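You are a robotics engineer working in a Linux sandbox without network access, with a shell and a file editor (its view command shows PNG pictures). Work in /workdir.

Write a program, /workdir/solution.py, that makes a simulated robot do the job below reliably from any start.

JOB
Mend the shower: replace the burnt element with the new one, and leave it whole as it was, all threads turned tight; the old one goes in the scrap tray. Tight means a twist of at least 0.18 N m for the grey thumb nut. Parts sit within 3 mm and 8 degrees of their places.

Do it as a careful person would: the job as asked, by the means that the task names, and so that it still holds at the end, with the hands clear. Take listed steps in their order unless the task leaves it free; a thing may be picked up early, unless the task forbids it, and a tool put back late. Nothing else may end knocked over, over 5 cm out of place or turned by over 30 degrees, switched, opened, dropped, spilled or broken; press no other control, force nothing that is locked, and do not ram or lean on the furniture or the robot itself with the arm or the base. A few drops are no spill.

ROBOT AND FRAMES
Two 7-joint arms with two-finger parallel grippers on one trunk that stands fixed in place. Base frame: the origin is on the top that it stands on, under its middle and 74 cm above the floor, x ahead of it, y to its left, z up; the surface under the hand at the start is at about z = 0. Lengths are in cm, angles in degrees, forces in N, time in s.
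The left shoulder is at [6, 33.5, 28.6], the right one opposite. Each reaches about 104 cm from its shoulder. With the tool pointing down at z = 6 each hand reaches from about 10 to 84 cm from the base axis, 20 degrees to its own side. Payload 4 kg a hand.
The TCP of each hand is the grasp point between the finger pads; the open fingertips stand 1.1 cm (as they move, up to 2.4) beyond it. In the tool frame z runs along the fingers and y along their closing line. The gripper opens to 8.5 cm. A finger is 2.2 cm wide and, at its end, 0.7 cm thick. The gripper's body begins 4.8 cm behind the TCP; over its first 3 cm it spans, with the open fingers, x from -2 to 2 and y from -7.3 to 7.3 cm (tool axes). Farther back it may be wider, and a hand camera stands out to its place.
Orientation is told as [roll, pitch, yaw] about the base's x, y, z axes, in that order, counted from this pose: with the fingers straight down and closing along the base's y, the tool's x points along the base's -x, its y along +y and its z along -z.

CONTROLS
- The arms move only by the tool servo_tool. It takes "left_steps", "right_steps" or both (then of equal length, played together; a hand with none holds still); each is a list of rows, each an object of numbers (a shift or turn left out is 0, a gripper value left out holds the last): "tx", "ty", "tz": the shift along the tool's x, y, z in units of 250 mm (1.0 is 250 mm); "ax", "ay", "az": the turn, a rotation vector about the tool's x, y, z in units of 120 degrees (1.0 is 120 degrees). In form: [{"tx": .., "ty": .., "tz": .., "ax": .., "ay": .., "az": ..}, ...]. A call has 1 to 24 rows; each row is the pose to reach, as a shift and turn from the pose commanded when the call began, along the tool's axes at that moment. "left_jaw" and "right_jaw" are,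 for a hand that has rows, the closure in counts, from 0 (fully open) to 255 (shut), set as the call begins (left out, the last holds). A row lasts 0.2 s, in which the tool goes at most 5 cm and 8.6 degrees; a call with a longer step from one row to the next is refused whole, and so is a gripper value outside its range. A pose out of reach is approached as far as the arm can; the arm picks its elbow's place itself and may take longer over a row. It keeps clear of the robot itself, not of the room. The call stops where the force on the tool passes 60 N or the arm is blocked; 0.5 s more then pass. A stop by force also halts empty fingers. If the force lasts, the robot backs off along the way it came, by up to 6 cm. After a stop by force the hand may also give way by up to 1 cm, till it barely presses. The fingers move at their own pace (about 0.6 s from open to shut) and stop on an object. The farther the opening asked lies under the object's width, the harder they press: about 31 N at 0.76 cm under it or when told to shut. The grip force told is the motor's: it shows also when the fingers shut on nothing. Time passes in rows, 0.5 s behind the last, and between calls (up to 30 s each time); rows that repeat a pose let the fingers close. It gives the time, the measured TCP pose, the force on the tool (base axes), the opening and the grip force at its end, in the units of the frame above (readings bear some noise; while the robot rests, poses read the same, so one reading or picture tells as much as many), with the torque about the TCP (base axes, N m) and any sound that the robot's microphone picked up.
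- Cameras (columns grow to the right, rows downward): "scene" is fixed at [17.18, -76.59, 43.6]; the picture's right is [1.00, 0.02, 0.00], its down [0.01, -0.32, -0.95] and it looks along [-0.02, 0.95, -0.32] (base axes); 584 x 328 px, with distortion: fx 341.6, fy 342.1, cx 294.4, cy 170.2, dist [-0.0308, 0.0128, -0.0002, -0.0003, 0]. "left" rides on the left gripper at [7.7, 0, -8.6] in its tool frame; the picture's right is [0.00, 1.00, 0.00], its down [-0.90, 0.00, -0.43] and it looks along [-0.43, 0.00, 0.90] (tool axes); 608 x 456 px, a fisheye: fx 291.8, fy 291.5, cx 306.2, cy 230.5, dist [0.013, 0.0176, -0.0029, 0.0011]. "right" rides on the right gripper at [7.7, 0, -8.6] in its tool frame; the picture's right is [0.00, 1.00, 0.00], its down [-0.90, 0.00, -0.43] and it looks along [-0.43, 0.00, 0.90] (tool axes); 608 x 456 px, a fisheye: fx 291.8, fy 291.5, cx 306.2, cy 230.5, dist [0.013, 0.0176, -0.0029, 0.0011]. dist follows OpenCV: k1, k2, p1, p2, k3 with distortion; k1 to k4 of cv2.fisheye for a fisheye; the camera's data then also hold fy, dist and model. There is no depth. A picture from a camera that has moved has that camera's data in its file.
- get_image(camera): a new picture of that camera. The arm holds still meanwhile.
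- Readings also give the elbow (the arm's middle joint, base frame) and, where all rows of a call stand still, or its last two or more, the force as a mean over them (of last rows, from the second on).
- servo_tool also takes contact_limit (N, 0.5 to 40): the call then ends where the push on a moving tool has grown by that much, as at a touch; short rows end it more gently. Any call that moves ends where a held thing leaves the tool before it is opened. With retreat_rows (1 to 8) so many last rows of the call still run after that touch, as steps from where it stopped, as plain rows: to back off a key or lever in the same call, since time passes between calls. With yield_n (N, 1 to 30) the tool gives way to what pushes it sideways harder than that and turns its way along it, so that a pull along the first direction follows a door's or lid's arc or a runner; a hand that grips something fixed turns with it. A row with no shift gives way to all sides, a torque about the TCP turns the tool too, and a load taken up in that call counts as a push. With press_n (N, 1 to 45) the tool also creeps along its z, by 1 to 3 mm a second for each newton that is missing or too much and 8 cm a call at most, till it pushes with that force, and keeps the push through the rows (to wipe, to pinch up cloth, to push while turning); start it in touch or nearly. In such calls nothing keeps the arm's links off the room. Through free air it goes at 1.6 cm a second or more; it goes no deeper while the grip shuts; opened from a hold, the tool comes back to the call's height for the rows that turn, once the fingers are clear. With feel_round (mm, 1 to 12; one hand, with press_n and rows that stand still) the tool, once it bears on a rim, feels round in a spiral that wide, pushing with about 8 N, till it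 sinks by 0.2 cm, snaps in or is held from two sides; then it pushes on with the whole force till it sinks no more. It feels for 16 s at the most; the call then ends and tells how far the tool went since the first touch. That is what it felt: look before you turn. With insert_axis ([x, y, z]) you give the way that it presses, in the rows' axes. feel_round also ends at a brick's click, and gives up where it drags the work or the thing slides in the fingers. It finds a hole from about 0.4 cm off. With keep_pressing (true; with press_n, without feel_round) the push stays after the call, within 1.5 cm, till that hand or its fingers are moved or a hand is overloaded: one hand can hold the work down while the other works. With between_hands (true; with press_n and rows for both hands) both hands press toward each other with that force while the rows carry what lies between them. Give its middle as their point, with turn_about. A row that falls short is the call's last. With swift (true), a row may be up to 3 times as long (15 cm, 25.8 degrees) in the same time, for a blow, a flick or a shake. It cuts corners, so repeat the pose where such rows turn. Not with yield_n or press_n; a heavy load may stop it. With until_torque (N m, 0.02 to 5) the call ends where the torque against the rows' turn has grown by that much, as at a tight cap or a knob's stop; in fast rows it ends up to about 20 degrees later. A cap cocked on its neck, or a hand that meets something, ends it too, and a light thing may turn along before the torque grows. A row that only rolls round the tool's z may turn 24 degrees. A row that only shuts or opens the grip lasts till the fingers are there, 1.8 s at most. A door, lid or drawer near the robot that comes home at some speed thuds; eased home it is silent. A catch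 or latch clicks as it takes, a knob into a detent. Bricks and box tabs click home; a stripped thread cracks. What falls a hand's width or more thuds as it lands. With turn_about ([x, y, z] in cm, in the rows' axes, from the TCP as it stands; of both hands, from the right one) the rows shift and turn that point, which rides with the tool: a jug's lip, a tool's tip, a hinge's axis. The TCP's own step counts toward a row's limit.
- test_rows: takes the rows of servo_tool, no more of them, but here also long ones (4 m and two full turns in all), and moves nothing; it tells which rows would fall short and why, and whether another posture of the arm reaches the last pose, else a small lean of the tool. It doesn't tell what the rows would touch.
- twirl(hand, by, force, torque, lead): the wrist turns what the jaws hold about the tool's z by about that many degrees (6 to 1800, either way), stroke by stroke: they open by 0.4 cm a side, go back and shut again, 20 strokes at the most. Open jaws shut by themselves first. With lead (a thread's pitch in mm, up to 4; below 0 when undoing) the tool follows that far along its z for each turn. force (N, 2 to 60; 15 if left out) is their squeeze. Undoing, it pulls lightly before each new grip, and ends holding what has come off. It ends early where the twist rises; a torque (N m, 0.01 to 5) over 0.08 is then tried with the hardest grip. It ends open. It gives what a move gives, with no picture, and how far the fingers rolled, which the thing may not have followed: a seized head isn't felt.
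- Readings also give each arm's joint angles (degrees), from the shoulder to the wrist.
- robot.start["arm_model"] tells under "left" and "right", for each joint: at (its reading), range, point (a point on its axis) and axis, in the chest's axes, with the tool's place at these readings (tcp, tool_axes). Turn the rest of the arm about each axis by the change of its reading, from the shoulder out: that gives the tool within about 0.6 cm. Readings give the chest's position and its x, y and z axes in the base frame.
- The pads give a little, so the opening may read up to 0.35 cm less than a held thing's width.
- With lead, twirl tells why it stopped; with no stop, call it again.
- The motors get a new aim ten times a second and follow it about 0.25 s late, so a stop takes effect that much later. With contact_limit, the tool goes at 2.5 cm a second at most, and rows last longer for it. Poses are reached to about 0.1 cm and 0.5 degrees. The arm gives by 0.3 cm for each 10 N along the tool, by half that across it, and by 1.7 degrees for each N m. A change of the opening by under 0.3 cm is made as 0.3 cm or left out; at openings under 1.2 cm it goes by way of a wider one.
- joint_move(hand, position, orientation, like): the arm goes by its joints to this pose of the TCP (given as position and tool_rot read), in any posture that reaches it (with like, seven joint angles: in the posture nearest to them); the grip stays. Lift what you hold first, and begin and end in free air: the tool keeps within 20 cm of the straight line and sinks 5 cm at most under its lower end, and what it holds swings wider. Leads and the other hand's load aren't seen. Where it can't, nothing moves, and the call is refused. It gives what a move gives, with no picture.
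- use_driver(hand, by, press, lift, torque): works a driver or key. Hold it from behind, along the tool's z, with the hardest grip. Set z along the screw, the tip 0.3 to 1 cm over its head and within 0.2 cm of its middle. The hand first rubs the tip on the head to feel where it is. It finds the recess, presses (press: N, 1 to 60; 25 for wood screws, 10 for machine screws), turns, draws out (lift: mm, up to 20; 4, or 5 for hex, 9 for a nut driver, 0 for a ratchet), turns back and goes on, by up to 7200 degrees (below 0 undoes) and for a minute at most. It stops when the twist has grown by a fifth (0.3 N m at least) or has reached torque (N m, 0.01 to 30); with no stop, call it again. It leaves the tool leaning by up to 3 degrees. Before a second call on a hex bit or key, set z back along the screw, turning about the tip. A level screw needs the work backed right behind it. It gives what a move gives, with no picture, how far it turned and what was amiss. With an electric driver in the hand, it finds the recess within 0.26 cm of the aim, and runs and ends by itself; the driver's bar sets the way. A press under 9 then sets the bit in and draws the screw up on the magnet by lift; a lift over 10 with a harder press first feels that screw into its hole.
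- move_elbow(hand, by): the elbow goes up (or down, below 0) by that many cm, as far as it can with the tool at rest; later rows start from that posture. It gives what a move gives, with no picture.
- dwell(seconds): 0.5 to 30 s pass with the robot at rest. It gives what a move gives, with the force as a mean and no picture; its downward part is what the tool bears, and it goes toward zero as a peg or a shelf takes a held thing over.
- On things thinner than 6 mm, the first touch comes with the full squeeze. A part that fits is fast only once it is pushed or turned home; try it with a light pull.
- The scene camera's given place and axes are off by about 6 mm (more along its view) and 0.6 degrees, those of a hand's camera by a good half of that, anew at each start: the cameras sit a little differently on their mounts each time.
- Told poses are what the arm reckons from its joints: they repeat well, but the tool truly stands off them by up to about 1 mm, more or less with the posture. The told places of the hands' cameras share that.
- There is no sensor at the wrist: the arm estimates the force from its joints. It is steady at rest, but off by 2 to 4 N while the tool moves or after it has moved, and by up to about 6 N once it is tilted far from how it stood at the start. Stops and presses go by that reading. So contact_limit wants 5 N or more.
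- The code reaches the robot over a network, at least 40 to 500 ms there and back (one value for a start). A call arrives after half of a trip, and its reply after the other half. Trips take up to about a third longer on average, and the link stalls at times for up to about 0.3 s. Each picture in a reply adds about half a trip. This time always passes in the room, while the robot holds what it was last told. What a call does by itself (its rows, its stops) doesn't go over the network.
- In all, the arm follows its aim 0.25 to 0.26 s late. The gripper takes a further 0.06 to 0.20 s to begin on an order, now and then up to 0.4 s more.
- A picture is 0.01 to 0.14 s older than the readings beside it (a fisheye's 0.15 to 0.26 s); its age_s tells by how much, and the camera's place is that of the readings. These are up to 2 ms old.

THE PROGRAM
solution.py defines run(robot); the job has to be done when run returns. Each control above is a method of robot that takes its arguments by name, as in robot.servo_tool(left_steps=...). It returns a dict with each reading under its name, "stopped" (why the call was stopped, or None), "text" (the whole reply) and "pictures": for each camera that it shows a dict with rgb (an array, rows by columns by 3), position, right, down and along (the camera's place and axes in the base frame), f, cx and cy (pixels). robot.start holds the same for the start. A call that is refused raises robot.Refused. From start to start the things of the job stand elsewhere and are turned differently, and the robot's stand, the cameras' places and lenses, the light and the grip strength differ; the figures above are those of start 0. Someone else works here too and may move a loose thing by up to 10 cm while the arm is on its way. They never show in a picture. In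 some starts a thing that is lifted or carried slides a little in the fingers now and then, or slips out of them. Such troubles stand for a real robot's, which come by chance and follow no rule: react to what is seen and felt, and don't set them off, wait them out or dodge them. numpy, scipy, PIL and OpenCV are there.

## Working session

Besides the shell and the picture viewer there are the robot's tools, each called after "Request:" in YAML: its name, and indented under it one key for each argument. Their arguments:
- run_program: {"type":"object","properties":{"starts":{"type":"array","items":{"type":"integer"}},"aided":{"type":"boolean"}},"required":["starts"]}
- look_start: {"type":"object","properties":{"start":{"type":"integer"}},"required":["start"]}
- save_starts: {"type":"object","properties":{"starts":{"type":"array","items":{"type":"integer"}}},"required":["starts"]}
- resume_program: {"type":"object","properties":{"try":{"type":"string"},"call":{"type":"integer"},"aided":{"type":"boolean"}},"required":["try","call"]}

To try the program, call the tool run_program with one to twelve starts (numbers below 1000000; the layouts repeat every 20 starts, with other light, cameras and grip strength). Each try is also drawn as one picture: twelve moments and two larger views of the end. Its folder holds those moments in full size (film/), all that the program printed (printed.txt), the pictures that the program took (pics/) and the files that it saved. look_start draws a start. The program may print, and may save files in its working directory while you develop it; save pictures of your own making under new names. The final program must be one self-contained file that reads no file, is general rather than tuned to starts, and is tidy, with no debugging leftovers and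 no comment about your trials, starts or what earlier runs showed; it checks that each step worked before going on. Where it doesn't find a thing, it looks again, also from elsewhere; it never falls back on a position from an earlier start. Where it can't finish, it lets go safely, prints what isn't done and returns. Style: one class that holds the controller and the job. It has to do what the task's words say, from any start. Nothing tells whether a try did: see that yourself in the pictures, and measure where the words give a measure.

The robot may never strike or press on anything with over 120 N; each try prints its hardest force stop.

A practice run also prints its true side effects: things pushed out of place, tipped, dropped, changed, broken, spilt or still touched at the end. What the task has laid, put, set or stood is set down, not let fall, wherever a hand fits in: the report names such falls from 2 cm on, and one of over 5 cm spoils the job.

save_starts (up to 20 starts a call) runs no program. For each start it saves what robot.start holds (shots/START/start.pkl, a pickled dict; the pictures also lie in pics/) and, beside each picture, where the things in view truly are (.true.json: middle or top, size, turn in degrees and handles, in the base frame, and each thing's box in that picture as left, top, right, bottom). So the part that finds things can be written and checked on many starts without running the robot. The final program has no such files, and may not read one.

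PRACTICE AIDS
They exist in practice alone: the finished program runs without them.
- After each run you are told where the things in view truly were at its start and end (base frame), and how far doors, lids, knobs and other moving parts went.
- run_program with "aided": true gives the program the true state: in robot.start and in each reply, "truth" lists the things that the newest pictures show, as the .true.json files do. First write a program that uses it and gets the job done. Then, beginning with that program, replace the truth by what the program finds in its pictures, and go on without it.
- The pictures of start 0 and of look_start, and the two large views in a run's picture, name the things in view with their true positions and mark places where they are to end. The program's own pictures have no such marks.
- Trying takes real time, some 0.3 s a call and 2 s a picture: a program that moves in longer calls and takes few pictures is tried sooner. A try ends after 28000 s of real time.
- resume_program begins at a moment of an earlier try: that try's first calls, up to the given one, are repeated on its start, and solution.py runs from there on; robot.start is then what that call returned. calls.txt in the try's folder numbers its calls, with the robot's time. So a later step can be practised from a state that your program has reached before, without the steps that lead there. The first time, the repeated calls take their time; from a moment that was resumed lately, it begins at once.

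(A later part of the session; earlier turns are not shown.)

```bash
cd /workdir && sed -n 720,1100p dev/main.py; cat dev/harness.py dev/inj1.py dev/build.sh dev/ev.sh dev/off.py dev/data.py dev/tr.py
```

```text
    def pick(self, part):
        """Grip a loose part and lift it; False if it isn't as it was seen last."""
        pose, blocks, options = self.places[part], self.obstacles(part), []
        top = middle(part, pose) + height(part) / 2 * UP
        for cost, grip, lean in self.grip_options(part, pose):
            camera = compose(drawn_back(grip, 4), self.mount).p
            hidden = self.distance(top + np.linspace(0.2, 0.8, 7)[:, None] * (camera - top), blocks).min() < 0.8
            options.append((cost + 3 * hidden, grip, lean))
        _, grip, lean = self.choose(options, part.width + PLAY, part)
        self.jaws(part.width + PLAY)
        self.travel(drawn_back(grip, 12))
        for distance, limit in ((12, 1.0), (4, 0.4)):
            self.move(drawn_back(grip, distance))
            seen = self.sight(self.look(), part, pose)
            if not seen or np.linalg.norm(seen.p - pose.p) > limit:
                self.move(drawn_back(grip, 12))
                return False
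            grip, pose = shifted(grip, seen.p - pose.p), seen
            self.places[part] = pose
        self.move(drawn_back(grip, 3.5))
        if not self.follow(self.path(self.tool(), grip, 0.5), contact_limit=9):
            self.jaws(0)
            if self.grips(part):
                score, seen = self.fit_face(self.look(), part, pose)
                self.take_hold(part, seen if upright(pose) and score > 0.95 else pose, lean)
                del self.places[part]
                self.move(drawn_back(self.tool(), 3))
                self.check_hold()
                return True
            self.jaws(part.width + PLAY)
        self.move(drawn_back(grip, 12))
        return False

    def fetch(self, part):
        """Take up a loose part, the right way up; one that has fallen over is set on its foot first."""
        for _ in range(12):
            if part in self.unsure:
                self.seek(part)
            if not self.pick(part):
                self.unsure.add(part)
            elif part is OLD or upright(self.held()) and (part is not NUT or self.load.lean == 0):
                return
            else:
                self.park(part)
        raise RuntimeError('the %s cannot be taken up' % part.name)

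    def set_down(self, spots, leans, play):
        """Set the load down at one of the spots (cost, xy) and let go; False if the way down is not free."""
        part, hold, gripped_at = self.load
        shape = np.concatenate([placed(hold, lathe(part.profile)), fingertips(part.width)])
        options = []
        for yaw, lean in grid(np.arange(0, 360, 15), leans):
            R = pointing(yaw, lean)
            offset = [*(R @ middle(part, hold))[:2], (shape @ R.T)[:, 2].min()]
            for cost, spot in spots:
                goal = Pose(np.array([*spot, self.ground(spot[None])[0]]) - offset, R)
                after = compose(goal, hold)
                stuck = not upright(after) and not any(self.reaches(grip) and extra == 0 for extra, grip, _ in self.grip_options(part, after))
                options.append((cost + abs(lean - leans[0]) / 8 + 6 * stuck, goal))
        goal = self.choose(options, part.width + play)[1]
        self.travel(shifted(goal, 4 * UP))
        self.check_hold()
        slid = self.tool().R @ (self.load.hold.p - hold.p)
        self.move(shifted(goal, 1.2 * UP - slid))
        self.lower(2.2, 6)
        pose = self.held()
        if self.tool().p[2] + slid[2] - goal.p[2] > 0.7:
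            self.spoilt.append(pose.p[:2])
            self.move(shifted(goal, 6 * UP))
            return False
        self.release(play)
        self.places[part] = shifted(pose, (self.ground(pose.p[None])[0] - placed(pose, lathe(part.profile))[:, 2].min()) * UP)
        self.move(drawn_back(self.tool(), 10))
        seen = self.sight(self.look(), part, self.places[part])
        if seen and gripped_at != TIP_BACK:
            self.places[part] = seen
        else:
            self.seek(part)
        return True

    def parking_spot(self, part):
        """A spot in easy reach, with room all round and no tall thing on the way from the shower."""
        spots = grid(np.arange(9, 58, 1.5), np.arange(-50, 50, 1.5))
        blocks = self.obstacles()
        gaps = beside(spots, blocks)
        tall = np.minimum(gaps[:, blocks[:, 7] > 10].min(1), self.beside_unknown(spots))
        room = np.minimum(gaps.min(1), tall) - max(part.profile[0][0], 4)
        way = np.min([self.beside_unknown(self.rod + share * (spots - self.rod)) for share in (0.25, 0.5, 0.75)], 0)
        reach = np.linalg.norm(spots - self.shoulders['right'][:2], axis=1)
        score = np.minimum(room, 6) + np.minimum(tall, 14) / 2 + np.minimum(way, 10) / 2 - np.linalg.norm(spots - self.rod, axis=1) / 20
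        usable = (room > 0.5) & (reach > 33) & (reach < 64)
        for spot in self.spoilt:
            usable &= np.linalg.norm(spots - spot, axis=1) > 6
        if not usable.any():
            raise RuntimeError('there is no room on the table for the ' + part.name)
        return spots[usable][score[usable].argmax()]

    def park(self, part):
        """Set the held part on the table; one that was gripped to be turned gets its quarter turn."""
        lean = TIP_OVER if self.load.lean == TIP_BACK else self.load.lean
        if not any(self.set_down([(0, self.parking_spot(part))], [lean], PLAY) for _ in range(3)):
            raise RuntimeError('the %s cannot be set down' % part.name)
        return True

    def scrap(self, part):
        """Set the burnt element in the tray, and see that it is there."""
        for _ in range(3):
            before = self.tray.p
            if not self.find_tray(self.look_round(before + 4 * UP), before[:2] + patch(14, 2)):
                self.find_tray(self.scan(STATIONS[0]), grid(np.arange(0, 62, 2.0), np.arange(-56, 56, 2.0)))
            elif np.linalg.norm(self.tray.p - before) < 1.5:
                break
        spots = [(np.hypot(*offset) / 10, placed(self.tray, np.r_[offset, 0])[:2]) for offset in grid((0, -3, 3), (0, -1.5, 1.5))]
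        leans = self.load.lean + np.array([0, -8, 8, -16, 16, -24, 24])
        if not self.set_down(spots, leans, 1.0):
            raise RuntimeError('something is in the way in the tray')
        return self.in_tray(part)

    def in_tray(self, part):
        return (abs(placed(inverse(self.tray), middle(part, self.places[part]))[:2]) < np.array(TRAY[:2]) / 2).all()

    # Work on the rod

    def take_off(self, part):
        """Grip a part on the rod, unscrewing it if it is the nut, and lift it clear."""
        pose = standing(self.rod, part.seat)
        grip = self.rolled(pose.p + part.grip * UP, -90 if part is NUT else 0)
        self.jaws(part.width + PLAY)
        self.travel(self.above(grip, max(grip.p[2] + 2.5, 21)))
        self.settle(shifted(grip, 2.5 * UP))
        if self.follow(self.path(self.tool(), grip, 0.5), contact_limit=9):
            raise RuntimeError('something is in the way of the ' + part.name)
        if part is NUT:
            self.unscrew(grip)
            pose = shifted(pose, (self.tool().p[2] - grip.p[2]) * UP)
        else:
            self.jaws(0)
        self.stack.remove(part)
        if part is CHAMBER and RING in self.stack:  # it rides on the chamber
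            self.stack.remove(RING)
        if not self.grips(part):
            raise InterruptedError
        self.take_hold(part, pose)
        lift = ROD_TIP + 2.0 - pose.p[2]
        self.move(Pose(self.tool().p + UP, turn('z', -15 * (part is NUT)) @ self.tool().R), step=0.4)
        self.move(Pose(self.tool().p + (lift - 1) * UP, turn('z', -75 * (part is NUT)) @ self.tool().R), step=1.5)
        self.check_hold()

    def unscrew(self, grip):
        for _ in range(7):
            if 'come off' in self.call('twirl', hand='right', by=-720, force=40, lead=-PITCH_MM):
                return
            self.move(self.above(grip, min(self.tool().p[2], grip.p[2] + ROD_TIP - NUT.seat)))
        raise RuntimeError('the thumb nut does not come off')

    def thread_on(self, part):
        """Bring the held part's hole over the rod and feel it on; if it misses, try close around."""
        if part is NEW:
            yaws = [(0, self.contacts + 120 * k) for k in range(3)]
        else:
            yaws = [(0 if part is NUT else abs(wrap(yaw)) / 10, yaw) for yaw in range(0, 360, 10)]
        options = [(cost, compose(standing(self.rod, part.touch, yaw), inverse(self.load.hold)), yaw) for cost, yaw in yaws]
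        if part is NUT:  # leave the wrist room for a first long stroke
            options = [(abs(self.posture(pose)[6] - 90) / 10, pose, yaw) for _, pose, yaw in options]
        yaw = self.choose(options, part.width)[2]

        def aim(z, offset=(0, 0)):
            return compose(standing(self.rod + offset, z, yaw), inverse(self.load.hold))

        self.travel(aim(ROD_TIP + 2.5))
        self.check_hold()
        for offset in np.concatenate([[(0, 0)], 0.13 * circle(6)[:, :2], 0.26 * circle(10)[:, :2], 0.39 * circle(14)[:, :2]]):
            self.settle(aim(part.touch + 0.7, offset))
            if not self.lower(2.2, 8, step=0.25):
                return
            self.check_hold()
            if part.touch - self.held().p[2] > {NUT: 0.27, RING: 0.5}.get(part, 0.9):
                return
        self.move(aim(ROD_TIP + 2.5))
        raise RuntimeError('the %s does not go on the rod' % part.name)

    def sink_to(self, z):
        """Lower the held part till its foot is at z or it meets its seat."""
        for _ in range(4):
            if self.held().p[2] > z + 0.9:
                self.lower(self.held().p[2] - z, 10, step=0.5)

    def push_home(self, part):
        self.sink_to(part.seat - 0.6)
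        self.release()
        return True

    def plug_in(self):
        """Push the new element on with its tabs over the contacts, and let go; tells whether it clicked there."""
        self.sink_to(NEW.seat + 1.2)
        self.check_hold()
        for _ in range(3):
            (x, y, z), axes = self.held()
            above_seat = Pose(np.array([x, y, max(z, NEW.seat + 1.2)]), turn('z', wrap(self.contacts - yaw_of(axes), 120)) @ axes)
            self.move(compose(above_seat, inverse(self.load.hold)), step=0.4)
            self.sounds = ''
            for force in (26, 32, 38):
                if 'snap' not in self.sounds:
                    self.lower(2.2, force, step=0.25)
            self.check_hold()
            if abs(wrap(yaw_of(self.held().R) - self.contacts, 120)) < 4:
                break
        self.release()
        return 'snap' in self.sounds

    def screw_tight(self):
        """Run the nut down, then prove it with a harder grip and twist; tells whether it stood that."""
        grip, self.load = Pose(np.array([*self.rod, 0.0]), self.tool().R), None
        for _ in range(7):
            stopped = self.call('twirl', hand='right', by=540, force=20, lead=PITCH_MM, torque=0.2)
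            self.move(self.above(grip, max(self.tool().p[2], NUT.seat + NUT.grip)))
            if stopped and 'torque' in self.call('twirl', hand='right', by=120, force=40, lead=PITCH_MM, torque=0.3):
                return True
        return False

    def fit(self, part):
        """Put the held part in its place on the rod; tells whether it sits there as it should."""
        self.thread_on(part)
        home = self.screw_tight() if part is NUT else self.plug_in() if part is NEW else self.push_home(part)
        self.rise(OVER_ROD)
        proud = self.standing_proud(part)
        if proud is None:
            raise InterruptedError
        self.stack.append(part)
        return home and proud < 0.4

    def fit_ring(self):
        """The ring comes back on the chamber; it is fitted by itself only if it has fallen off."""
        proud = self.standing_proud(RING)
        if proud is None:
            self.places[RING] = self.dropped.get(CHAMBER, standing(self.rod))
            self.unsure.add(RING)
        else:
            self.stack.append(RING)
        if proud is None or proud > 0.4:
            self.carry(RING, self.fit)

    def recover(self, part):
        """Find a part that has left the fingers: it has slid back down the rod, or it lies somewhere below."""
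        self.load, below = None, self.tool().p[:2]
        self.jaws(part.width + PLAY)
        self.rise(OVER_ROD)
        if np.linalg.norm(below - self.rod) < 4 and self.standing_proud(part) is not None:
            self.stack.append(part)
        else:
            self.places[part] = self.dropped[part] = standing(below)
            self.seek(part)

    def carry(self, part, deliver):
        """Take a part from wherever it is and deliver it, again if that fails or the part slips."""
        for _ in range(6):
            try:
                if part in self.stack:
                    self.take_off(part)
                else:
                    self.fetch(part)
                if deliver(part):
                    return
            except InterruptedError:
                self.recover(part)
                if part is OLD and part in self.places and self.in_tray(part):
                    return
        raise RuntimeError('the %s could not be brought to its place' % part.name)

    # The job

    def withdraw(self):
        """Put down what is still held and take the hand clear."""
        try:
            if self.load:
                self.rise(ROD_TIP + 2.5 + self.load.part.grip)
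                self.park(self.load.part)
        except (RuntimeError, InterruptedError, self.robot.Refused):
            if self.load and self.grips(self.load.part):
                self.lower(self.tool().p[2], 6, step=0.5)
            self.load = None
        self.jaws(max(self.state['right_finger_gap'], 7.0))
        self.rise(36)

    def run(self):
        steps = [('find the shower and its things', self.survey)]
        steps += [('take off the ' + part.name, partial(self.carry, part, self.park)) for part in (NUT, ROSE, CHAMBER)]
        steps += [('put the burnt element in the scrap tray', partial(self.carry, OLD, self.scrap)),
                  ('find the contacts', self.find_contacts)]
        steps += [('fit the ' + part.name, self.fit_ring if part is RING else partial(self.carry, part, self.fit))
                  for part in (NEW, CHAMBER, RING, ROSE, NUT)]
        try:
            while steps:
                steps[0][1]()
                del steps[0]
            print('The shower is mended.')
        except (RuntimeError, self.robot.Refused) as error:
            print('Stopped, as %s. Not done: %s.' % (error, '; '.join(name for name, _ in steps)))
        try:
            self.withdraw()
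        except (RuntimeError, InterruptedError, self.robot.Refused) as error:
            print('The hand is not clear, as %s.' % error)


def run(robot):
    ShowerRepair(robot).run()


# ---- development harness (not part of the final program) ----
import pickle, traceback, time as _time
TN={NUT:'grey thumb nut',ROSE:'shower rose',RING:'red sealing ring',CHAMBER:'blue heating chamber',OLD:'burnt element',NEW:'new element'}
np.set_printoptions(precision=2, suppress=True, linewidth=200)
_LOG=open('log.txt','w')
def fmt(x):
    if isinstance(x,Part): return x.name
    if isinstance(x,Pose): return 'P(%s yaw %.0f up %.2f)'%(x.p,yaw_of(x.R),x.R[2,2])
    if isinstance(x,View): return 'view'
    if isinstance(x,(float,np.floating)): return '%.2f'%x
    if isinstance(x,(tuple,list)): return '('+','.join(map(fmt,x))+')' if len(x)<5 else '[%d]'%len(x)
    if isinstance(x,np.ndarray): return str(x) if x.size<5 else 'arr%d'%len(x)
    if callable(x): return x.__name__
    return str(x)
class Spy:
    def __init__(s,robot):
        s.r=robot; s.start=robot.start; s.Refused=robot.Refused; s.T={}; s.n=0; s.pics=[]; s.clock=0; s.job=None
        s.note(robot.start)
    def note(s,reply):
        for t in reply.get('truth') or []: s.T[t['name']]=t
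    def __getattr__(s,name):
        f=getattr(s.r,name)
        def g(**k):
            s.n+=1
            r=f(**k); s.note(r); s.clock=r.get('clock',s.clock)
            if name=='get_image':
                c={a:b for a,b in r['pictures']['right'].items() if a!='rgb'}
                s.pics.append(dict(tag='/'.join(s.job.trail),cam=c,truth=r.get('truth'),state={a:b for a,b in s.job.state.items() if a not in('pictures','truth')},load=s.job.load and (s.job.load.part.name,tuple(s.job.load.hold)),n=s.n))
            elif r.get('stopped') or r.get('heard') or name in('twirl','move_elbow') or 'short' in r.get('text',''):
                s.job.say('  !',name,{a:b for a,b in k.items() if 'steps' not in a},'->',r.get('stopped'),r.get('heard'),r['right_position'],'gap',r['right_finger_gap'],'F',r['right_ft_force'],'J7',r['right_joint angles'][6], r['text'][:200] if 'short' in r.get('text','') else '')
            return r
        return g
class Logged(ShowerRepair):
    trail=[]
    def say(s,*a): print('%4d %3d %6.1f'%(s.robot.n,len(s.robot.pics),s.robot.clock),' '*len(s.trail),*map(fmt,a),file=_LOG,flush=True)
    def err(s,part,pose):
        t=s.robot.T.get(TN[part])
        if not t or pose is None: return ''
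        return 'err %s true yaw %s tilt %s'%(middle(part,pose)-[*t['centre'][:2],np.mean(t['foot_top_z'])],t['yaw'],t['tilt'])
def _wrap(name,after=None,quiet=False):
    f=getattr(ShowerRepair,name)
    def g(s,*a,**k):
        if not quiet: s.say(name,*a)
        s.trail=s.trail+[name+(' '+a[0].name if a and isinstance(a[0],Part) else '')]
        try: r=f(s,*a,**k)
        except BaseException as e:
            s.trail=s.trail[:-1]; s.say(name,'RAISED',repr(e)); raise
        s.trail=s.trail[:-1]
        s.say(name,*(a[1:2] if quiet else ()),'=>',r,after(s,r,*a) if after else '')
        return r
    g.__name__=name
    setattr(Logged,name,g)
for _n in 'survey take_off fetch pick park scrap thread_on push_home plug_in screw_tight fit fit_ring recover unscrew withdraw look_round scan'.split(): _wrap(_n)
_wrap('set_down',lambda s,r,*a:'')
_wrap('seek',lambda s,r,p:fmt(s.places[p])+s.err(p,s.places[p]))
_wrap('sight',lambda s,r,v,p,q:s.err(p,r or q),True)
_wrap('search',None,True); _wrap('tabs',None,True); _wrap('which_way_up',None,True); _wrap('standing_proud'); _wrap('fit_face',None,True)
_wrap('parking_spot',None,True); _wrap('lower',lambda s,r,*a:'z %.2f'%s.tool().p[2]+(' foot %.2f'%s.held().p[2] if s.load else ''),True)
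_wrap('check_hold',lambda s,r:'hold %s '%s.load.hold.p+fmt(s.held())+s.err(s.load.part,s.held()),True)
_wrap('take_hold',lambda s,r,*a:'hold %s '%s.load.hold.p+s.err(s.load.part,s.held()),True)
_wrap('calibrate',lambda s,r,*a:'rod %s true %s'%(s.rod,s.robot.T.get('shower rose',{}).get('centre')),True)
_wrap('find_tray',lambda s,r,*a:'%s true %s'%(fmt(s.tray),[s.robot.T.get('scrap',{}).get(k) for k in('top','yaw')]),True)
_wrap('find_contacts',lambda s,r:s.contacts,True)
def _choose(s,options,gap,but=None):
    r=ShowerRepair.choose(s,options,gap,but)
    s.say('choose',r[0],r[1],*r[2:],'room %.1f'%s.clearance([drawn_back(r[1],d) for d in (0,4,8,12)],gap,s.obstacles(but)),'J7 %.0f'%s.posture(r[1])[6]); return r
Logged.choose=_choose
#INJECT
def run(robot):
    spy=Spy(robot); job=spy.job=Logged(spy)
    try: job.run()
    except Exception: traceback.print_exc(file=_LOG); print(traceback.format_exc()[-600:])
    job.say('end')
    pickle.dump(spy.pics,open('log.pkl','wb'))
    pickle.dump(dict(mount=tuple(job.mount),rod=job.rod,board=job.board and tuple(job.board),tray=job.tray and tuple(job.tray),open_table=job.open_table),open('job.pkl','wb'))
import random
class Dropper:
    CHANCE=0.4
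def _follow(s,poses,**o):
    if not hasattr(s,'rng'):
        s.rng=random.Random(float(s.focal[0])); s.plan={}; s.run_len=0
    if s.load and s.trail and not o:
        part=s.load.part; key=(part.name,'fit' if s.contacts is not None else 'off')
        if key not in s.plan:
            s.plan[key]=s.rng.uniform(4,45) if s.rng.random()<Dropper.CHANCE else None; s.run_len=0
        if s.plan[key] is not None:
            d=s.run_len+np.cumsum(np.linalg.norm(np.diff([s.tool().p]+[p.p for p in poses],axis=0),axis=1))
            if d[-1]>s.plan[key]:
                i=int(np.argmax(d>s.plan[key])); s.plan[key]=None
                if i: ShowerRepair.follow(s,poses[:i])
                s.load=None
                s.say('INJECTED DROP',part,s.tool())
                ShowerRepair.follow(s,poses[i:i+3],right_jaw=int(255*(1-(part.width+0.8)/8.5)))
                s.call('dwell',seconds=0.5)
                raise InterruptedError
            s.run_len=d[-1]
    return ShowerRepair.follow(s,poses,**o)
Logged.follow=_follow
#!/bin/bash
# build.sh [inject-file]: solution.py = main + harness
cd /workdir; python3 - "$@" <<'P'
import sys
h=open('dev/harness.py').read()
if len(sys.argv)>1: h=h.replace('#INJECT',open(sys.argv[1]).read())
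open('solution.py','w').write(open('dev/main.py').read()+h)
P
python3 -c "import ast;ast.parse(open('/workdir/solution.py').read())"
for d in "$@"; do echo "== $d"; grep -e INJECT -e "left the tool" -e "pick => False" -e "RAISED Run" -e "recover =>" -e "seek =>" -e "move_elbow" -e "short" -e "set_down => False" -e "fit => False" -e Traceback $d/log.txt | cut -c1-170 | sed -e 's/   */ /g' | awk '{k=$4$5; if(++c[k]<=7) print}'; done
"""offline harness on v1 datasets"""
import sys; sys.path.insert(0,'/workdir/dev')
import pickle, time, numpy as np, cv2
import main as M
from main import *
from data import entries, runs, pic
from mont import mont
np.set_printoptions(precision=2, suppress=True, linewidth=200)
TN={NUT:'grey thumb nut',ROSE:'shower rose',RING:'red sealing ring',CHAMBER:'blue heating chamber',OLD:'burnt element',NEW:'new element'}
class Fake:
    Refused=OSError
    def __init__(s): s.start=pickle.load(open('/workdir/shots/0/start.pkl','rb'))
    def dwell(s,**k): return dict(s.e['state'],stopped=None)
    def get_image(s,camera): return {'pictures':{'right':pic(s.e)}}
def job():
    return ShowerRepair(Fake())
def view(j,e):
    j.robot.e=e; return j.look()
def setup(d,full=True):
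    E=entries(d); j=job(); V=[view(j,e) for e in E[:11]]
    j.calibrate(V[3:],np.array(E[3]['T']['shower rose']['centre'][:2]))
    T={}
    for e in E[:11]: T.update(e['T'])
    j.board=standing(j.rod); j.tray=standing(T['scrap']['top'],0,T['scrap']['yaw'])
    j.places[NEW]=standing(T['new element']['centre']); j.map_table(V); del j.places[NEW]
    return j,E,V,T
def load(d):
    """a run of main+harness: job with its calibration, entries"""
    j=job(); S=pickle.load(open(d+'/job.pkl','rb'))
    j.mount=Pose(*S['mount']); j.rod=S['rod']; j.board=S['board'] and Pose(*S['board']); j.tray=S['tray'] and Pose(*S['tray']); j.open_table=S['open_table']
    return j,entries(d)
def foot(t): return np.array([*t['centre'][:2],t['foot_top_z'][0]])
def rect(j,v,centre,half=2.4,n=150):
    g=np.linspace(-half,half,n); P=np.column_stack([grid(g,g),np.zeros(n*n)])@v.tool.R.T*[-1,-1,1]
    P[:,2]=0
    return read(v.rgb,j.project(v,(centre+P).reshape(n,n,3))).astype(np.uint8)[:,:,::-1].copy()
import glob, pickle, json, cv2, numpy as np
def entries(d):
    log=pickle.load(open(d+'/log.pkl','rb'))
    files=sorted(f for f in glob.glob(d+'/pics/*.png') if not f.split('/')[-1].startswith('000'))
    for e,f in zip(log,files):
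        e['file']=f; e['run']=d; e['T']={t['name']:t for t in e.get('truth') or []}
    return log[:len(files)]
def pic(e):
    c=dict(e['cam']); c['rgb']=cv2.imread(e['file'])[:,:,::-1].copy(); return c
def runs(*ns):
    return [d for n in ns for d in sorted(glob.glob('/workdir/runs/%03d_*'%n),key=lambda s:int(s.split('start')[1]))]
import sys; sys.path.insert(0,'/workdir/dev')
from off import *
d,name=sys.argv[1],sys.argv[2]; lo=int(sys.argv[3]) if len(sys.argv)>3 else 0; hi=int(sys.argv[4]) if len(sys.argv)>4 else 999
for i,e in enumerate(pickle.load(open(d+'/log.pkl','rb'))):
    t=[t for t in e['truth'] or [] if name in t['name']]
    if t and lo<=i+1<=hi:
        t=t[0]; s=e['state']; tool=Pose(np.array(s['right_position']), turn('xyz', s['right_tool_rot']) @ DOWN)
        print(i+1,e['n'],e['tag'][-50:].ljust(50),t['centre'],t['yaw'],'tilt',t['tilt'],'| tool yaw %.1f'%yaw_of(tool.R),'rel %.1f'%wrap(t['yaw']-yaw_of(tool.R)),placed(inverse(tool),np.array([*t['centre'][:2],np.mean(t['foot_top_z'])])),s['right_finger_gap'])
```

```bash
cd /workdir && cp dev/main.py solution.py && cp dev/main.py dev/main_v2.py
```

```text
(no output)
```

Request:
run_program:
  starts: [66,67,68,69]
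  aided: false

```text
start 66: the program ran to its end; ended at 922 s after 327 calls; force stops 0; side effects: none; picture: runs/020_start66/film.png
truly, at the start (base frame, cm): shower rose middle [26.5, -5.0, 12.4], turned -90.0 degrees; new element middle [31.1, 9.9, 2.2], turned -66.0 degrees; grey thumb nut middle [26.5, -5.0, 16.5], turned -90.0 degrees; scrap top [21.7, -26.8, 0.4], turned -103.0 degrees; leaflet middle [54.2, 4.1, 13.3], turned -111.0 degrees
truly, at the end (base frame, cm): shower rose middle [26.5, -5.0, 12.4], turned -90.0 degrees; new element middle [26.5, -5.0, 10.0], turned -91.0 degrees; grey thumb nut middle [26.5, -5.0, 16.5], turned 85.0 degrees; burnt element middle [20.7, -26.6, 2.6], turned -136.0 degrees; scrap top [21.7, -26.8, 0.4], turned -103.0 degrees; leaflet middle [54.2, 4.1, 13.3], turned -111.0 degrees; scrap tray middle [21.7, -26.8, 1.5], turned -103.0 degrees
The shower is mended.

start 67: the program ran to its end; ended at 970 s after 336 calls; force stops 0; side effects: none; picture: runs/020_start67/film.png
truly, at the start (base frame, cm): shower rose middle [21.5, 0.0, 12.4], turned -90.0 degrees; new element middle [9.2, -1.5, 2.2], turned -154.0 degrees; grey thumb nut middle [21.5, 0.0, 16.5], turned -90.0 degrees; scrap top [9.7, -13.7, 0.4], turned -76.0 degrees; leaflet middle [56.0, 2.5, 13.3], turned -103.0 degrees
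truly, at the end (base frame, cm): shower rose middle [21.5, 0.0, 12.4], turned -90.0 degrees; new element middle [21.5, 0.0, 10.0], turned -91.0 degrees; grey thumb nut middle [21.5, 0.0, 16.5], turned 68.0 degrees; burnt element middle [8.9, -10.8, 2.6], turned -66.0 degrees; scrap top [9.7, -13.7, 0.4], turned -76.0 degrees; scrap tray middle [9.7, -13.7, 1.5], turned -76.0 degrees; leaflet middle [56.0, 2.5, 13.3], turned -103.0 degrees
The shower is mended.

start 68: the program ran to its end; ended at 851 s after 339 calls; force stops 0; side effects: none; picture: runs/020_start68/film.png
truly, at the start (base frame, cm): shower rose middle [21.5, 5.0, 12.4], turned -90.0 degrees; new element middle [6.1, 15.3, 2.2], turned 99.0 degrees; grey thumb nut middle [21.5, 5.0, 16.5], turned -90.0 degrees; scrap top [11.0, -14.1, 0.4], turned -60.0 degrees; leaflet middle [50.6, 1.5, 13.3], turned -110.0 degrees; scrap tray middle [11.0, -14.1, 1.5], turned -60.0 degrees
truly, at the end (base frame, cm): shower rose middle [21.5, 5.0, 12.4], turned -94.0 degrees; new element middle [21.5, 5.0, 10.0], turned 150.0 degrees; grey thumb nut middle [21.5, 5.0, 16.5], turned 67.0 degrees; burnt element middle [10.6, -14.9, 2.6], turned -114.0 degrees; scrap top [11.0, -14.1, 0.4], turned -60.0 degrees; leaflet middle [50.6, 1.5, 13.3], turned -110.0 degrees; scrap tray middle [11.0, -14.1, 1.5], turned -60.0 degrees
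The shower is mended.

start 69: the program ran to its end; ended at 906 s after 333 calls; force stops 0; side effects: none; picture: runs/020_start69/film.png
truly, at the start (base frame, cm): shower rose middle [21.5, 5.0, 12.4], turned -90.0 degrees; new element middle [10.5, 17.6, 2.2], turned 43.0 degrees; grey thumb nut middle [21.5, 5.0, 16.5], turned -90.0 degrees; scrap top [26.8, -15.6, 0.4], turned -69.0 degrees; leaflet middle [48.2, -5.7, 13.3], turned -98.0 degrees
truly, at the end (base frame, cm): shower rose middle [21.5, 5.0, 12.4], turned -91.0 degrees; new element middle [21.5, 5.0, 10.0], turned -90.0 degrees; grey thumb nut middle [21.5, 5.0, 16.5], turned 68.0 degrees; burnt element middle [26.7, -15.7, 2.6], turned -113.0 degrees; scrap top [26.8, -15.6, 0.4], turned -69.0 degrees; leaflet middle [48.2, -5.7, 13.3], turned -98.0 degrees; scrap tray middle [26.8, -15.6, 1.5], turned -69.0 degrees
The shower is mended.
```

View /workdir/runs/020_start68/film.png

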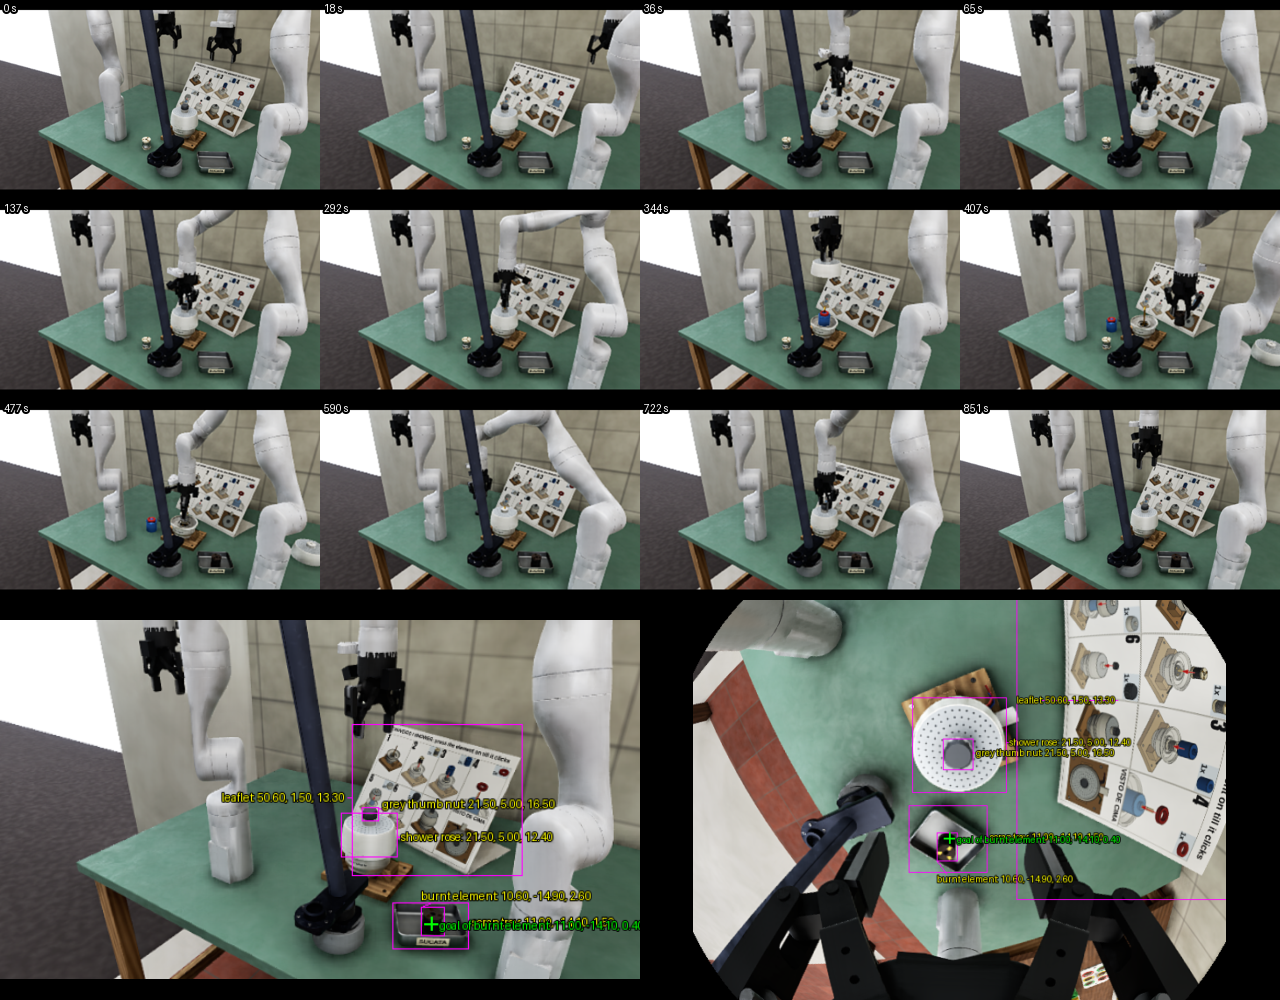

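```bash
cd /workdir; ls runs/020_start68 runs/020_start68/film; cat runs/020_start68/printed.txt; head -30 runs/020_start68/calls.txt
```

```text
runs/020_start68:
calls.txt
film
film.png
pics
printed.txt
solution.py

runs/020_start68/film:
00_0s.png
01_18s.png
02_36s.png
03_65s.png
04_137s.png
05_292s.png
06_344s.png
07_407s.png
08_477s.png
09_590s.png
10_722s.png
11_851s.png
The shower is mended.
1 6.7 s joint_move
2 7.7 s servo_tool
3 9.4 s joint_move
4 10.4 s servo_tool
5 11.6 s dwell
6 11.7 s get_image
7 14.9 s servo_tool
8 18.1 s servo_tool
9 19.2 s dwell
10 19.4 s get_image
11 23.4 s servo_tool
12 24.5 s dwell
13 24.6 s get_image
14 27.8 s servo_tool
15 30.6 s servo_tool
16 32.2 s servo_tool
17 33.3 s dwell
18 33.4 s get_image
19 36.1 s servo_tool
20 37.2 s dwell
21 37.3 s get_image
22 39.7 s servo_tool
23 40.8 s dwell
24 40.9 s get_image
25 43.6 s servo_tool
26 44.7 s dwell
27 44.8 s get_image
28 47.5 s servo_tool
29 48.6 s dwell
30 48.7 s get_image
```

```bash
cd /workdir && ls runs | head -60; grep -h -i -m3 -e "fall short" -e "would" runs/01[0-2]*/printed.txt | cut -c1-600 | head -20; tail -40 runs/019_start58/log.txt | cut -c1-420
```

```text
002_start0
003_start0
004_start0
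005_start0
006_start0
007_start0
008_start0
009_start0
010_start0
011_start0
012_start0
013_start0
014_start1
014_start2
015_start1
015_start11
015_start12
015_start13
015_start16
015_start17
015_start18
015_start2
015_start3
015_start4
015_start7
015_start8
016_start16
016_start2
016_start20
016_start25
016_start26
016_start29
016_start30
016_start34
016_start35
016_start39
016_start41
016_start8
017_start16
018_start42
018_start43
018_start44
018_start45
018_start46
018_start47
018_start48
018_start49
018_start50
018_start51
018_start52
018_start53
019_start54
019_start55
019_start56
019_start57
019_start58
019_start59
019_start60
019_start61
019_start62
-90 10 right hand would fall short: row 3, 4 (row 3: the arm would meet the other arm; short by 8.7 cm and 0.0 degrees; no clear posture reaches the last pose from here; it does with the tool turned by [5.0, -14.0, 0.0] degrees about the base axes)
-60 11 right hand would fall short: row 3, 4 (row 3: the arm would meet the other arm; short by 8.6 cm and 0.0 degrees; another posture of the arm reaches the last pose)
-60 10 right hand would fall short: row 3, 4 (row 3: the arm would meet the other arm; short by 10.1 cm and 0.0 degrees; no clear posture reaches the last pose from here; it does with the tool turned by [4.0, 14.0, 0.0] degrees about the base axes)
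  82  15  375.9    look_round RAISED RuntimeError('the arm does not reach a pose that it needs')
  82  15  375.9   seek RAISED RuntimeError('the arm does not reach a pose that it needs')
  82  15  375.9  recover RAISED RuntimeError('the arm does not reach a pose that it needs')
  82  15  375.9  withdraw
  84  15  378.2     ! servo_tool {} -> None None (19.03,28.92,14.95) gap 7.07 F (0.00,-1.30,-0.70) J7 31.50 clock: 378.2
left_position: [17.05, 62.04, 39.52]
left_tool_rot: [0.1, 0.2, -179.7]
left_ft_force: [0.4, -0.4, 1.1]
left_wrist_torque: [0.17, -0.06, 0.01]
left_finger_gap: 8.53
left_finger_force: 0.1

  85  15  379.3     ! servo_tool {} -> None None (19.03,28.92,14.94) gap 7.07 F (0.00,-1.60,-0.40) J7 31.50 clock: 379.3
left_position: [17.05, 62.04, 39.52]
left_tool_rot: [0.1, 0.2, -179.7]
left_ft_force: [0.5, -0.4, 1.0]
left_wrist_torque: [0.17, -0.05, 0.01]
left_finger_gap: 8.53
left_finger_force: 0.1

  86  15  380.5     ! move_elbow {'hand': 'right', 'by': 25} -> None None (19.03,28.92,14.95) gap 7.07 F (-0.40,-1.50,-0.70) J7 31.50 
  87  15  381.6     ! servo_tool {} -> None None (19.03,28.92,14.94) gap 7.07 F (0.00,-1.60,-0.60) J7 31.50 clock: 381.6
left_position: [17.05, 62.04, 39.52]
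left_tool_rot: [0.1, 0.2, -179.7]
left_ft_force: [0.4, -0.3, 1.0]
left_wrist_torque: [0.16, -0.06, 0.01]
left_finger_gap: 8.53
left_finger_force: 0.0

  88  15  382.8     ! move_elbow {'hand': 'right', 'by': 25} -> None None (19.03,28.92,14.95) gap 7.07 F (-0.10,-1.40,-0.70) J7 31.50 
  89  15  383.9     ! servo_tool {} -> None None (19.03,28.92,14.94) gap 7.07 F (-0.20,-1.30,-0.70) J7 31.50 clock: 383.9
left_position: [17.05, 62.04, 39.52]
left_tool_rot: [0.1, 0.2, -179.7]
left_ft_force: [0.5, -0.3, 1.1]
left_wrist_torque: [0.16, -0.06, 0.01]
left_finger_gap: 8.53
left_finger_force: 0.2

  89  15  383.9  withdraw RAISED RuntimeError('the arm does not reach a pose that it needs')
  89  15  383.9  end
```

```bash
cd /workdir && cat dev/kin.py | head -60; cat dev/layouts.py | head -40; python3 dev/layouts.py 2>/dev/null | head -40
```

```text
import numpy as np, pickle
from scipy.spatial.transform import Rotation as Rot
class Arm:
    def __init__(s, m, chest):
        s.at=np.array(m['at']); s.pt=np.array(m['point'])+chest; s.ax=np.array(m['axis']); s.ax/=np.linalg.norm(s.ax,axis=1)[:,None]
        s.tcp=np.array(m['tcp'])+chest; s.R=np.array(m['tool_axes']).T; s.rng=np.array(m['range'])
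    def fk(s,q):
        R=np.eye(3); t=np.zeros(3); pts=[]; axs=[]
        for i in range(7):
            pts.append(R@s.pt[i]+t); axs.append(R@s.ax[i])
            Q=Rot.from_rotvec(s.ax[i]*np.radians(q[i]-s.at[i])).as_matrix()
            t=t+R@(s.pt[i]-Q@s.pt[i]); R=R@Q
        return R@s.tcp+t, R@s.R, np.array(pts), np.array(axs)
import json, glob, pickle, numpy as np
def layout(i):
    d={}
    for f in glob.glob(f'/workdir/shots/{i}/pics/*.true.json'):
        for t in json.load(open(f))['things']:
            d[t['name']]=t
    return d
if __name__=='__main__':
    for i in range(20):
        d=layout(i); st=pickle.load(open(f'/workdir/shots/{i}/start.pkl','rb'))
        g=lambda n,k='centre': (np.round(d[n][k][:2],1).tolist(), d[n]['yaw']) if n in d else None
        def dist(n,k,b): return round(float(np.hypot(*(np.array(d[n][k][:2])-b))),1) if n in d else None
        print(i,'S',g('shower rose') or g('grey thumb nut'),'T',g('scrap','top'),'R%s L%s'%(dist('scrap','top',[6,-33]),dist('scrap','top',[6,33])),'N',g('new element'),'R%s L%s'%(dist('new element','centre',[6,-33]),dist('new element','centre',[6,33])),'LF',g('leaflet'))
    for i in range(20):
        st=pickle.load(open(f'/workdir/shots/{i}/start.pkl','rb'))
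        print(i,st['left_position'],st['left_joint angles'],'|',st['right_position'],st['right_joint angles'],st['chest position'])
0 S ([21.5, 10.0], -90.0) T ([16.6, -15.6], -66.0) R20.4 L49.7 N ([19.8, 27.4], 166.0) R62.0 L14.9 LF ([50.2, 6.9], -74.0)
1 S ([21.5, 5.0], -90.0) T ([10.9, -13.5], -81.0) R20.1 L46.8 N ([25.1, 20.2], -37.0) R56.5 L23.0 LF ([53.2, 16.6], -72.0)
2 S ([21.5, 5.0], -90.0) T ([25.2, -13.7], -99.0) R27.2 L50.5 N ([23.4, 24.6], 102.0) R60.2 L19.3 LF ([44.4, 10.7], -90.0)
3 S ([21.5, 0.0], -90.0) T ([19.1, -22.3], -73.0) R16.9 L56.8 N ([25.8, 15.0], -30.0) R51.9 L26.8 LF ([46.8, -0.9], -81.0)
4 S ([21.5, 0.0], -90.0) T ([10.5, -16.7], -119.0) R16.9 L49.9 N ([15.5, 24.9], -33.0) R58.7 L12.5 LF ([50.1, -6.2], -72.0)
5 S ([26.5, 0.0], -90.0) T ([30.1, -22.6], -95.0) R26.2 L60.6 N ([25.9, 17.7], -24.0) R54.5 L25.1 LF None
6 S ([26.5, -5.0], -90.0) T ([21.7, -26.8], -103.0) R16.9 L61.8 N ([31.1, 9.9], -66.0) R49.7 L34.1 LF ([54.2, 4.1], -111.0)
7 S ([21.5, 0.0], -90.0) T ([9.7, -13.7], -76.0) R19.7 L46.8 N ([9.2, -1.5], -154.0) R31.7 L34.6 LF ([56.0, 2.5], -103.0)
8 S ([21.5, 5.0], -90.0) T ([11.0, -14.1], -60.0) R19.6 L47.4 N ([6.1, 15.3], 99.0) R48.3 L17.7 LF ([50.6, 1.5], -110.0)
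9 S ([21.5, 5.0], -90.0) T ([26.8, -15.6], -69.0) R27.1 L52.9 N ([10.5, 17.6], 43.0) R50.8 L16.0 LF ([48.2, -5.7], -98.0)
10 S ([21.5, 0.0], -90.0) T ([23.6, -19.9], -93.0) R21.9 L55.8 N ([23.5, 16.3], 127.0) R52.3 L24.2 LF ([55.8, -9.1], -100.0)
11 S ([16.5, -10.0], -90.0) T ([20.0, -32.1], -100.0) R14.0 L66.6 N ([22.8, 7.2], -132.0) R43.6 L30.8 LF ([50.7, -14.2], -85.0)
12 S ([21.5, 5.0], -90.0) T ([16.2, -19.1], -103.0) R17.2 L53.1 N ([6.4, 18.8], 118.0) R51.8 L14.2 LF ([49.7, 2.6], -107.0)
13 S ([26.5, 10.0], -90.0) T ([28.2, -14.7], -113.0) R28.8 L52.6 N ([14.0, 22.2], 154.0) R55.8 L13.4 LF ([56.1, 6.6], -97.0)
14 S ([26.5, -5.0], -90.0) T ([25.1, -31.3], -126.0) R19.2 L67.1 N ([30.7, 10.9], -15.0) R50.4 L33.1 LF ([59.2, -4.8], -93.0)
15 S ([21.5, 0.0], -90.0) T ([19.7, -19.7], -66.0) R19.1 L54.5 N ([24.1, 17.2], -165.0) R53.4 L24.0 LF ([48.6, -1.1], -75.0)
16 S ([21.5, 5.0], -90.0) T ([11.4, -17.8], -98.0) R16.1 L51.1 N ([31.9, 15.9], 131.0) R55.3 L31.0 LF ([59.4, 3.7], -87.0)
17 S ([26.5, 10.0], -90.0) T ([24.6, -10.7], -62.0) R29.0 L47.5 N ([30.9, 31.9], 90.0) R69.5 L24.9 LF ([47.3, 6.7], -86.0)
18 S ([21.5, 10.0], -90.0) T ([28.4, -14.7], -91.0) R28.9 L52.7 N ([12.2, 24.1], 127.0) R57.4 L10.8 LF ([49.5, 0.4], -98.0)
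19 S ([26.5, 0.0], -90.0) T ([23.2, -25.6], -53.0) R18.7 L61.1 N ([22.9, 21.9], -142.0) R57.4 L20.2 LF ([57.9, 9.3], -90.0)
0 [41.12, 42.05, 43.3] [-1.8, 6.6, 15.3, 76.5, -1.8, 97.0, -163.3] | [45.94, -2.05, 36.08] [35.7, 27.1, -3.5, 61.1, 1.6, 91.8, 141.2] [0.01, 0.01, 28.59]
1 [35.87, 28.8, 37.12] [-63.4, 27.8, -106.1, 94.9, 26.7, 93.1, 136.9] | [37.02, -6.73, 44.39] [39.8, 13.4, -0.3, 65.9, 0.1, 100.7, 139.8] [-0.01, -0.01, 28.59]
2 [32.18, 19.44, 41.0] [28.5, -2.6, 1.4, 90.2, 0.1, 92.5, 152.9] | [45.31, -7.79, 32.98] [20.0, 23.0, -19.6, 74.7, 7.6, 83.6, 141.0] [-0.01, -0.0, 28.6]
3 [35.93, 11.24, 41.1] [27.2, 8.0, -10.5, 78.9, 1.5, 93.2, 142.6] | [32.55, -18.98, 42.09] [29.4, -1.7, 1.6, 87.3, 0.1, 94.5, 152.2] [-0.01, -0.0, 28.58]
4 [34.06, 16.0, 41.7] [15.5, 2.5, -16.4, 83.9, 0.7, 93.7, 148.2] | [42.11, -18.48, 36.66] [-19.1, 17.7, -56.4, 82.6, 14.6, 87.4, 143.3] [0.0, -0.01, 28.56]
5 [34.3, 15.26, 42.75] [12.3, 3.8, -21.3, 80.8, 1.3, 95.8, 146.8] | [33.2, -17.81, 45.39] [30.8, 0.2, 2.0, 79.3, -0.1, 100.4, 151.1] [0.0, 0.02, 28.56]
6 [45.46, 7.1, 37.14] [22.0, 23.2, -18.4, 66.7, 7.1, 91.1, 141.1] | [37.46, -26.66, 37.82] [121.0, -31.5, 70.3, 93.9, 29.7, 96.7, 130.0] [0.02, -0.01, 28.58]
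7 [36.54, 8.77, 41.14] [33.3, 10.7, -6.4, 75.4, 1.2, 94.0, 140.6] | [40.29, -22.17, 37.39] [-38.3, 19.5, -77.2, 86.1, 19.2, 89.3, 141.7] [-0.01, 0.0, 28.57]
8 [42.88, 33.43, 40.65] [118.1, -23.5, 90.8, 81.9, 23.7, 97.1, 155.8] | [36.45, -9.19, 36.84] [23.4, 11.0, -18.1, 83.5, 3.4, 86.1, 138.6] [0.01, -0.01, 28.58]
9 [32.68, 18.66, 39.55] [26.2, -1.5, -1.8, 91.7, -0.1, 89.7, 152.1] | [36.33, -9.73, 36.08] [21.5, 10.5, -19.5, 85.5, 3.5, 84.5, 139.0] [-0.01, -0.0, 28.58]
10 [35.24, 13.22, 41.31] [14.8, 6.4, -22.0, 80.7, 2.4, 93.5, 143.4] | [33.25, -17.52, 45.18] [32.0, 0.4, 2.8, 79.5, -0.1, 100.0, 150.7] [0.01, 0.0, 28.61]
11 [37.51, -2.4, 46.0] [49.8, 24.7, 3.5, 46.4, -1.5, 108.9, 132.9] | [38.29, -49.62, 37.47] [0.5, 6.8, 32.5, 87.6, -3.6, 86.7, -148.0] [0.01, -0.01, 28.6]
12 [37.1, 27.18, 35.93] [117.7, -30.3, 71.1, 97.8, 28.6, 92.5, 132.1] | [36.01, -11.0, 37.21] [19.3, 9.0, -20.2, 85.2, 3.1, 86.3, 140.5] [-0.03, 0.02, 28.57]
13 [30.29, 22.26, 42.23] [100.9, -18.0, 54.2, 92.7, 14.6, 97.8, 134.1] | [37.63, -0.73, 32.97] [45.3, 19.5, -0.1, 78.4, 0.0, 82.1, 134.6] [-0.0, -0.01, 28.57]
14 [37.46, 4.33, 45.64] [44.4, 16.6, 3.3, 59.2, -0.8, 104.2, 138.5] | [39.19, -24.07, 37.1] [-46.8, 22.6, -87.9, 88.9, 22.6, 90.2, 139.1] [0.01, -0.02, 28.56]
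15 [35.31, 12.98, 45.45] [29.9, 6.5, -5.0, 72.5, 0.6, 101.0, 145.2] | [35.43, -12.63, 42.57] [31.1, 6.4, -4.0, 77.9, 0.5, 95.8, 144.9] [0.01, 0.01, 28.58]
16 [32.7, 18.61, 40.73] [26.3, -1.4, -1.8, 89.5, 0.0, 91.9, 152.0] | [36.97, -6.78, 39.17] [40.3, 12.5, 0.2, 76.6, 0.0, 90.9, 140.0] [0.01, -0.0, 28.59]
17 [34.87, 30.0, 42.06] [-67.7, 26.0, -110.3, 87.3, 24.8, 101.1, 140.4] | [37.29, -4.85, 40.88] [41.7, 14.8, -0.2, 70.5, 0.0, 94.7, 138.2] [-0.01, 0.01, 28.58]
18 [38.93, 37.94, 40.56] [102.7, -28.4, 74.1, 87.4, 27.7, 99.8, 154.5] | [45.99, 1.7, 35.98] [35.3, 31.4, -11.4, 54.9, 5.9, 94.1, 135.3] [0.01, -0.0, 28.61]
19 [35.9, 11.42, 39.98] [16.1, 8.6, -23.6, 80.9, 3.5, 91.1, 140.5] | [35.64, -12.1, 36.91] [13.0, 8.1, -25.9, 87.2, 3.6, 85.5, 141.0] [0.0, 0.0, 28.58]
```

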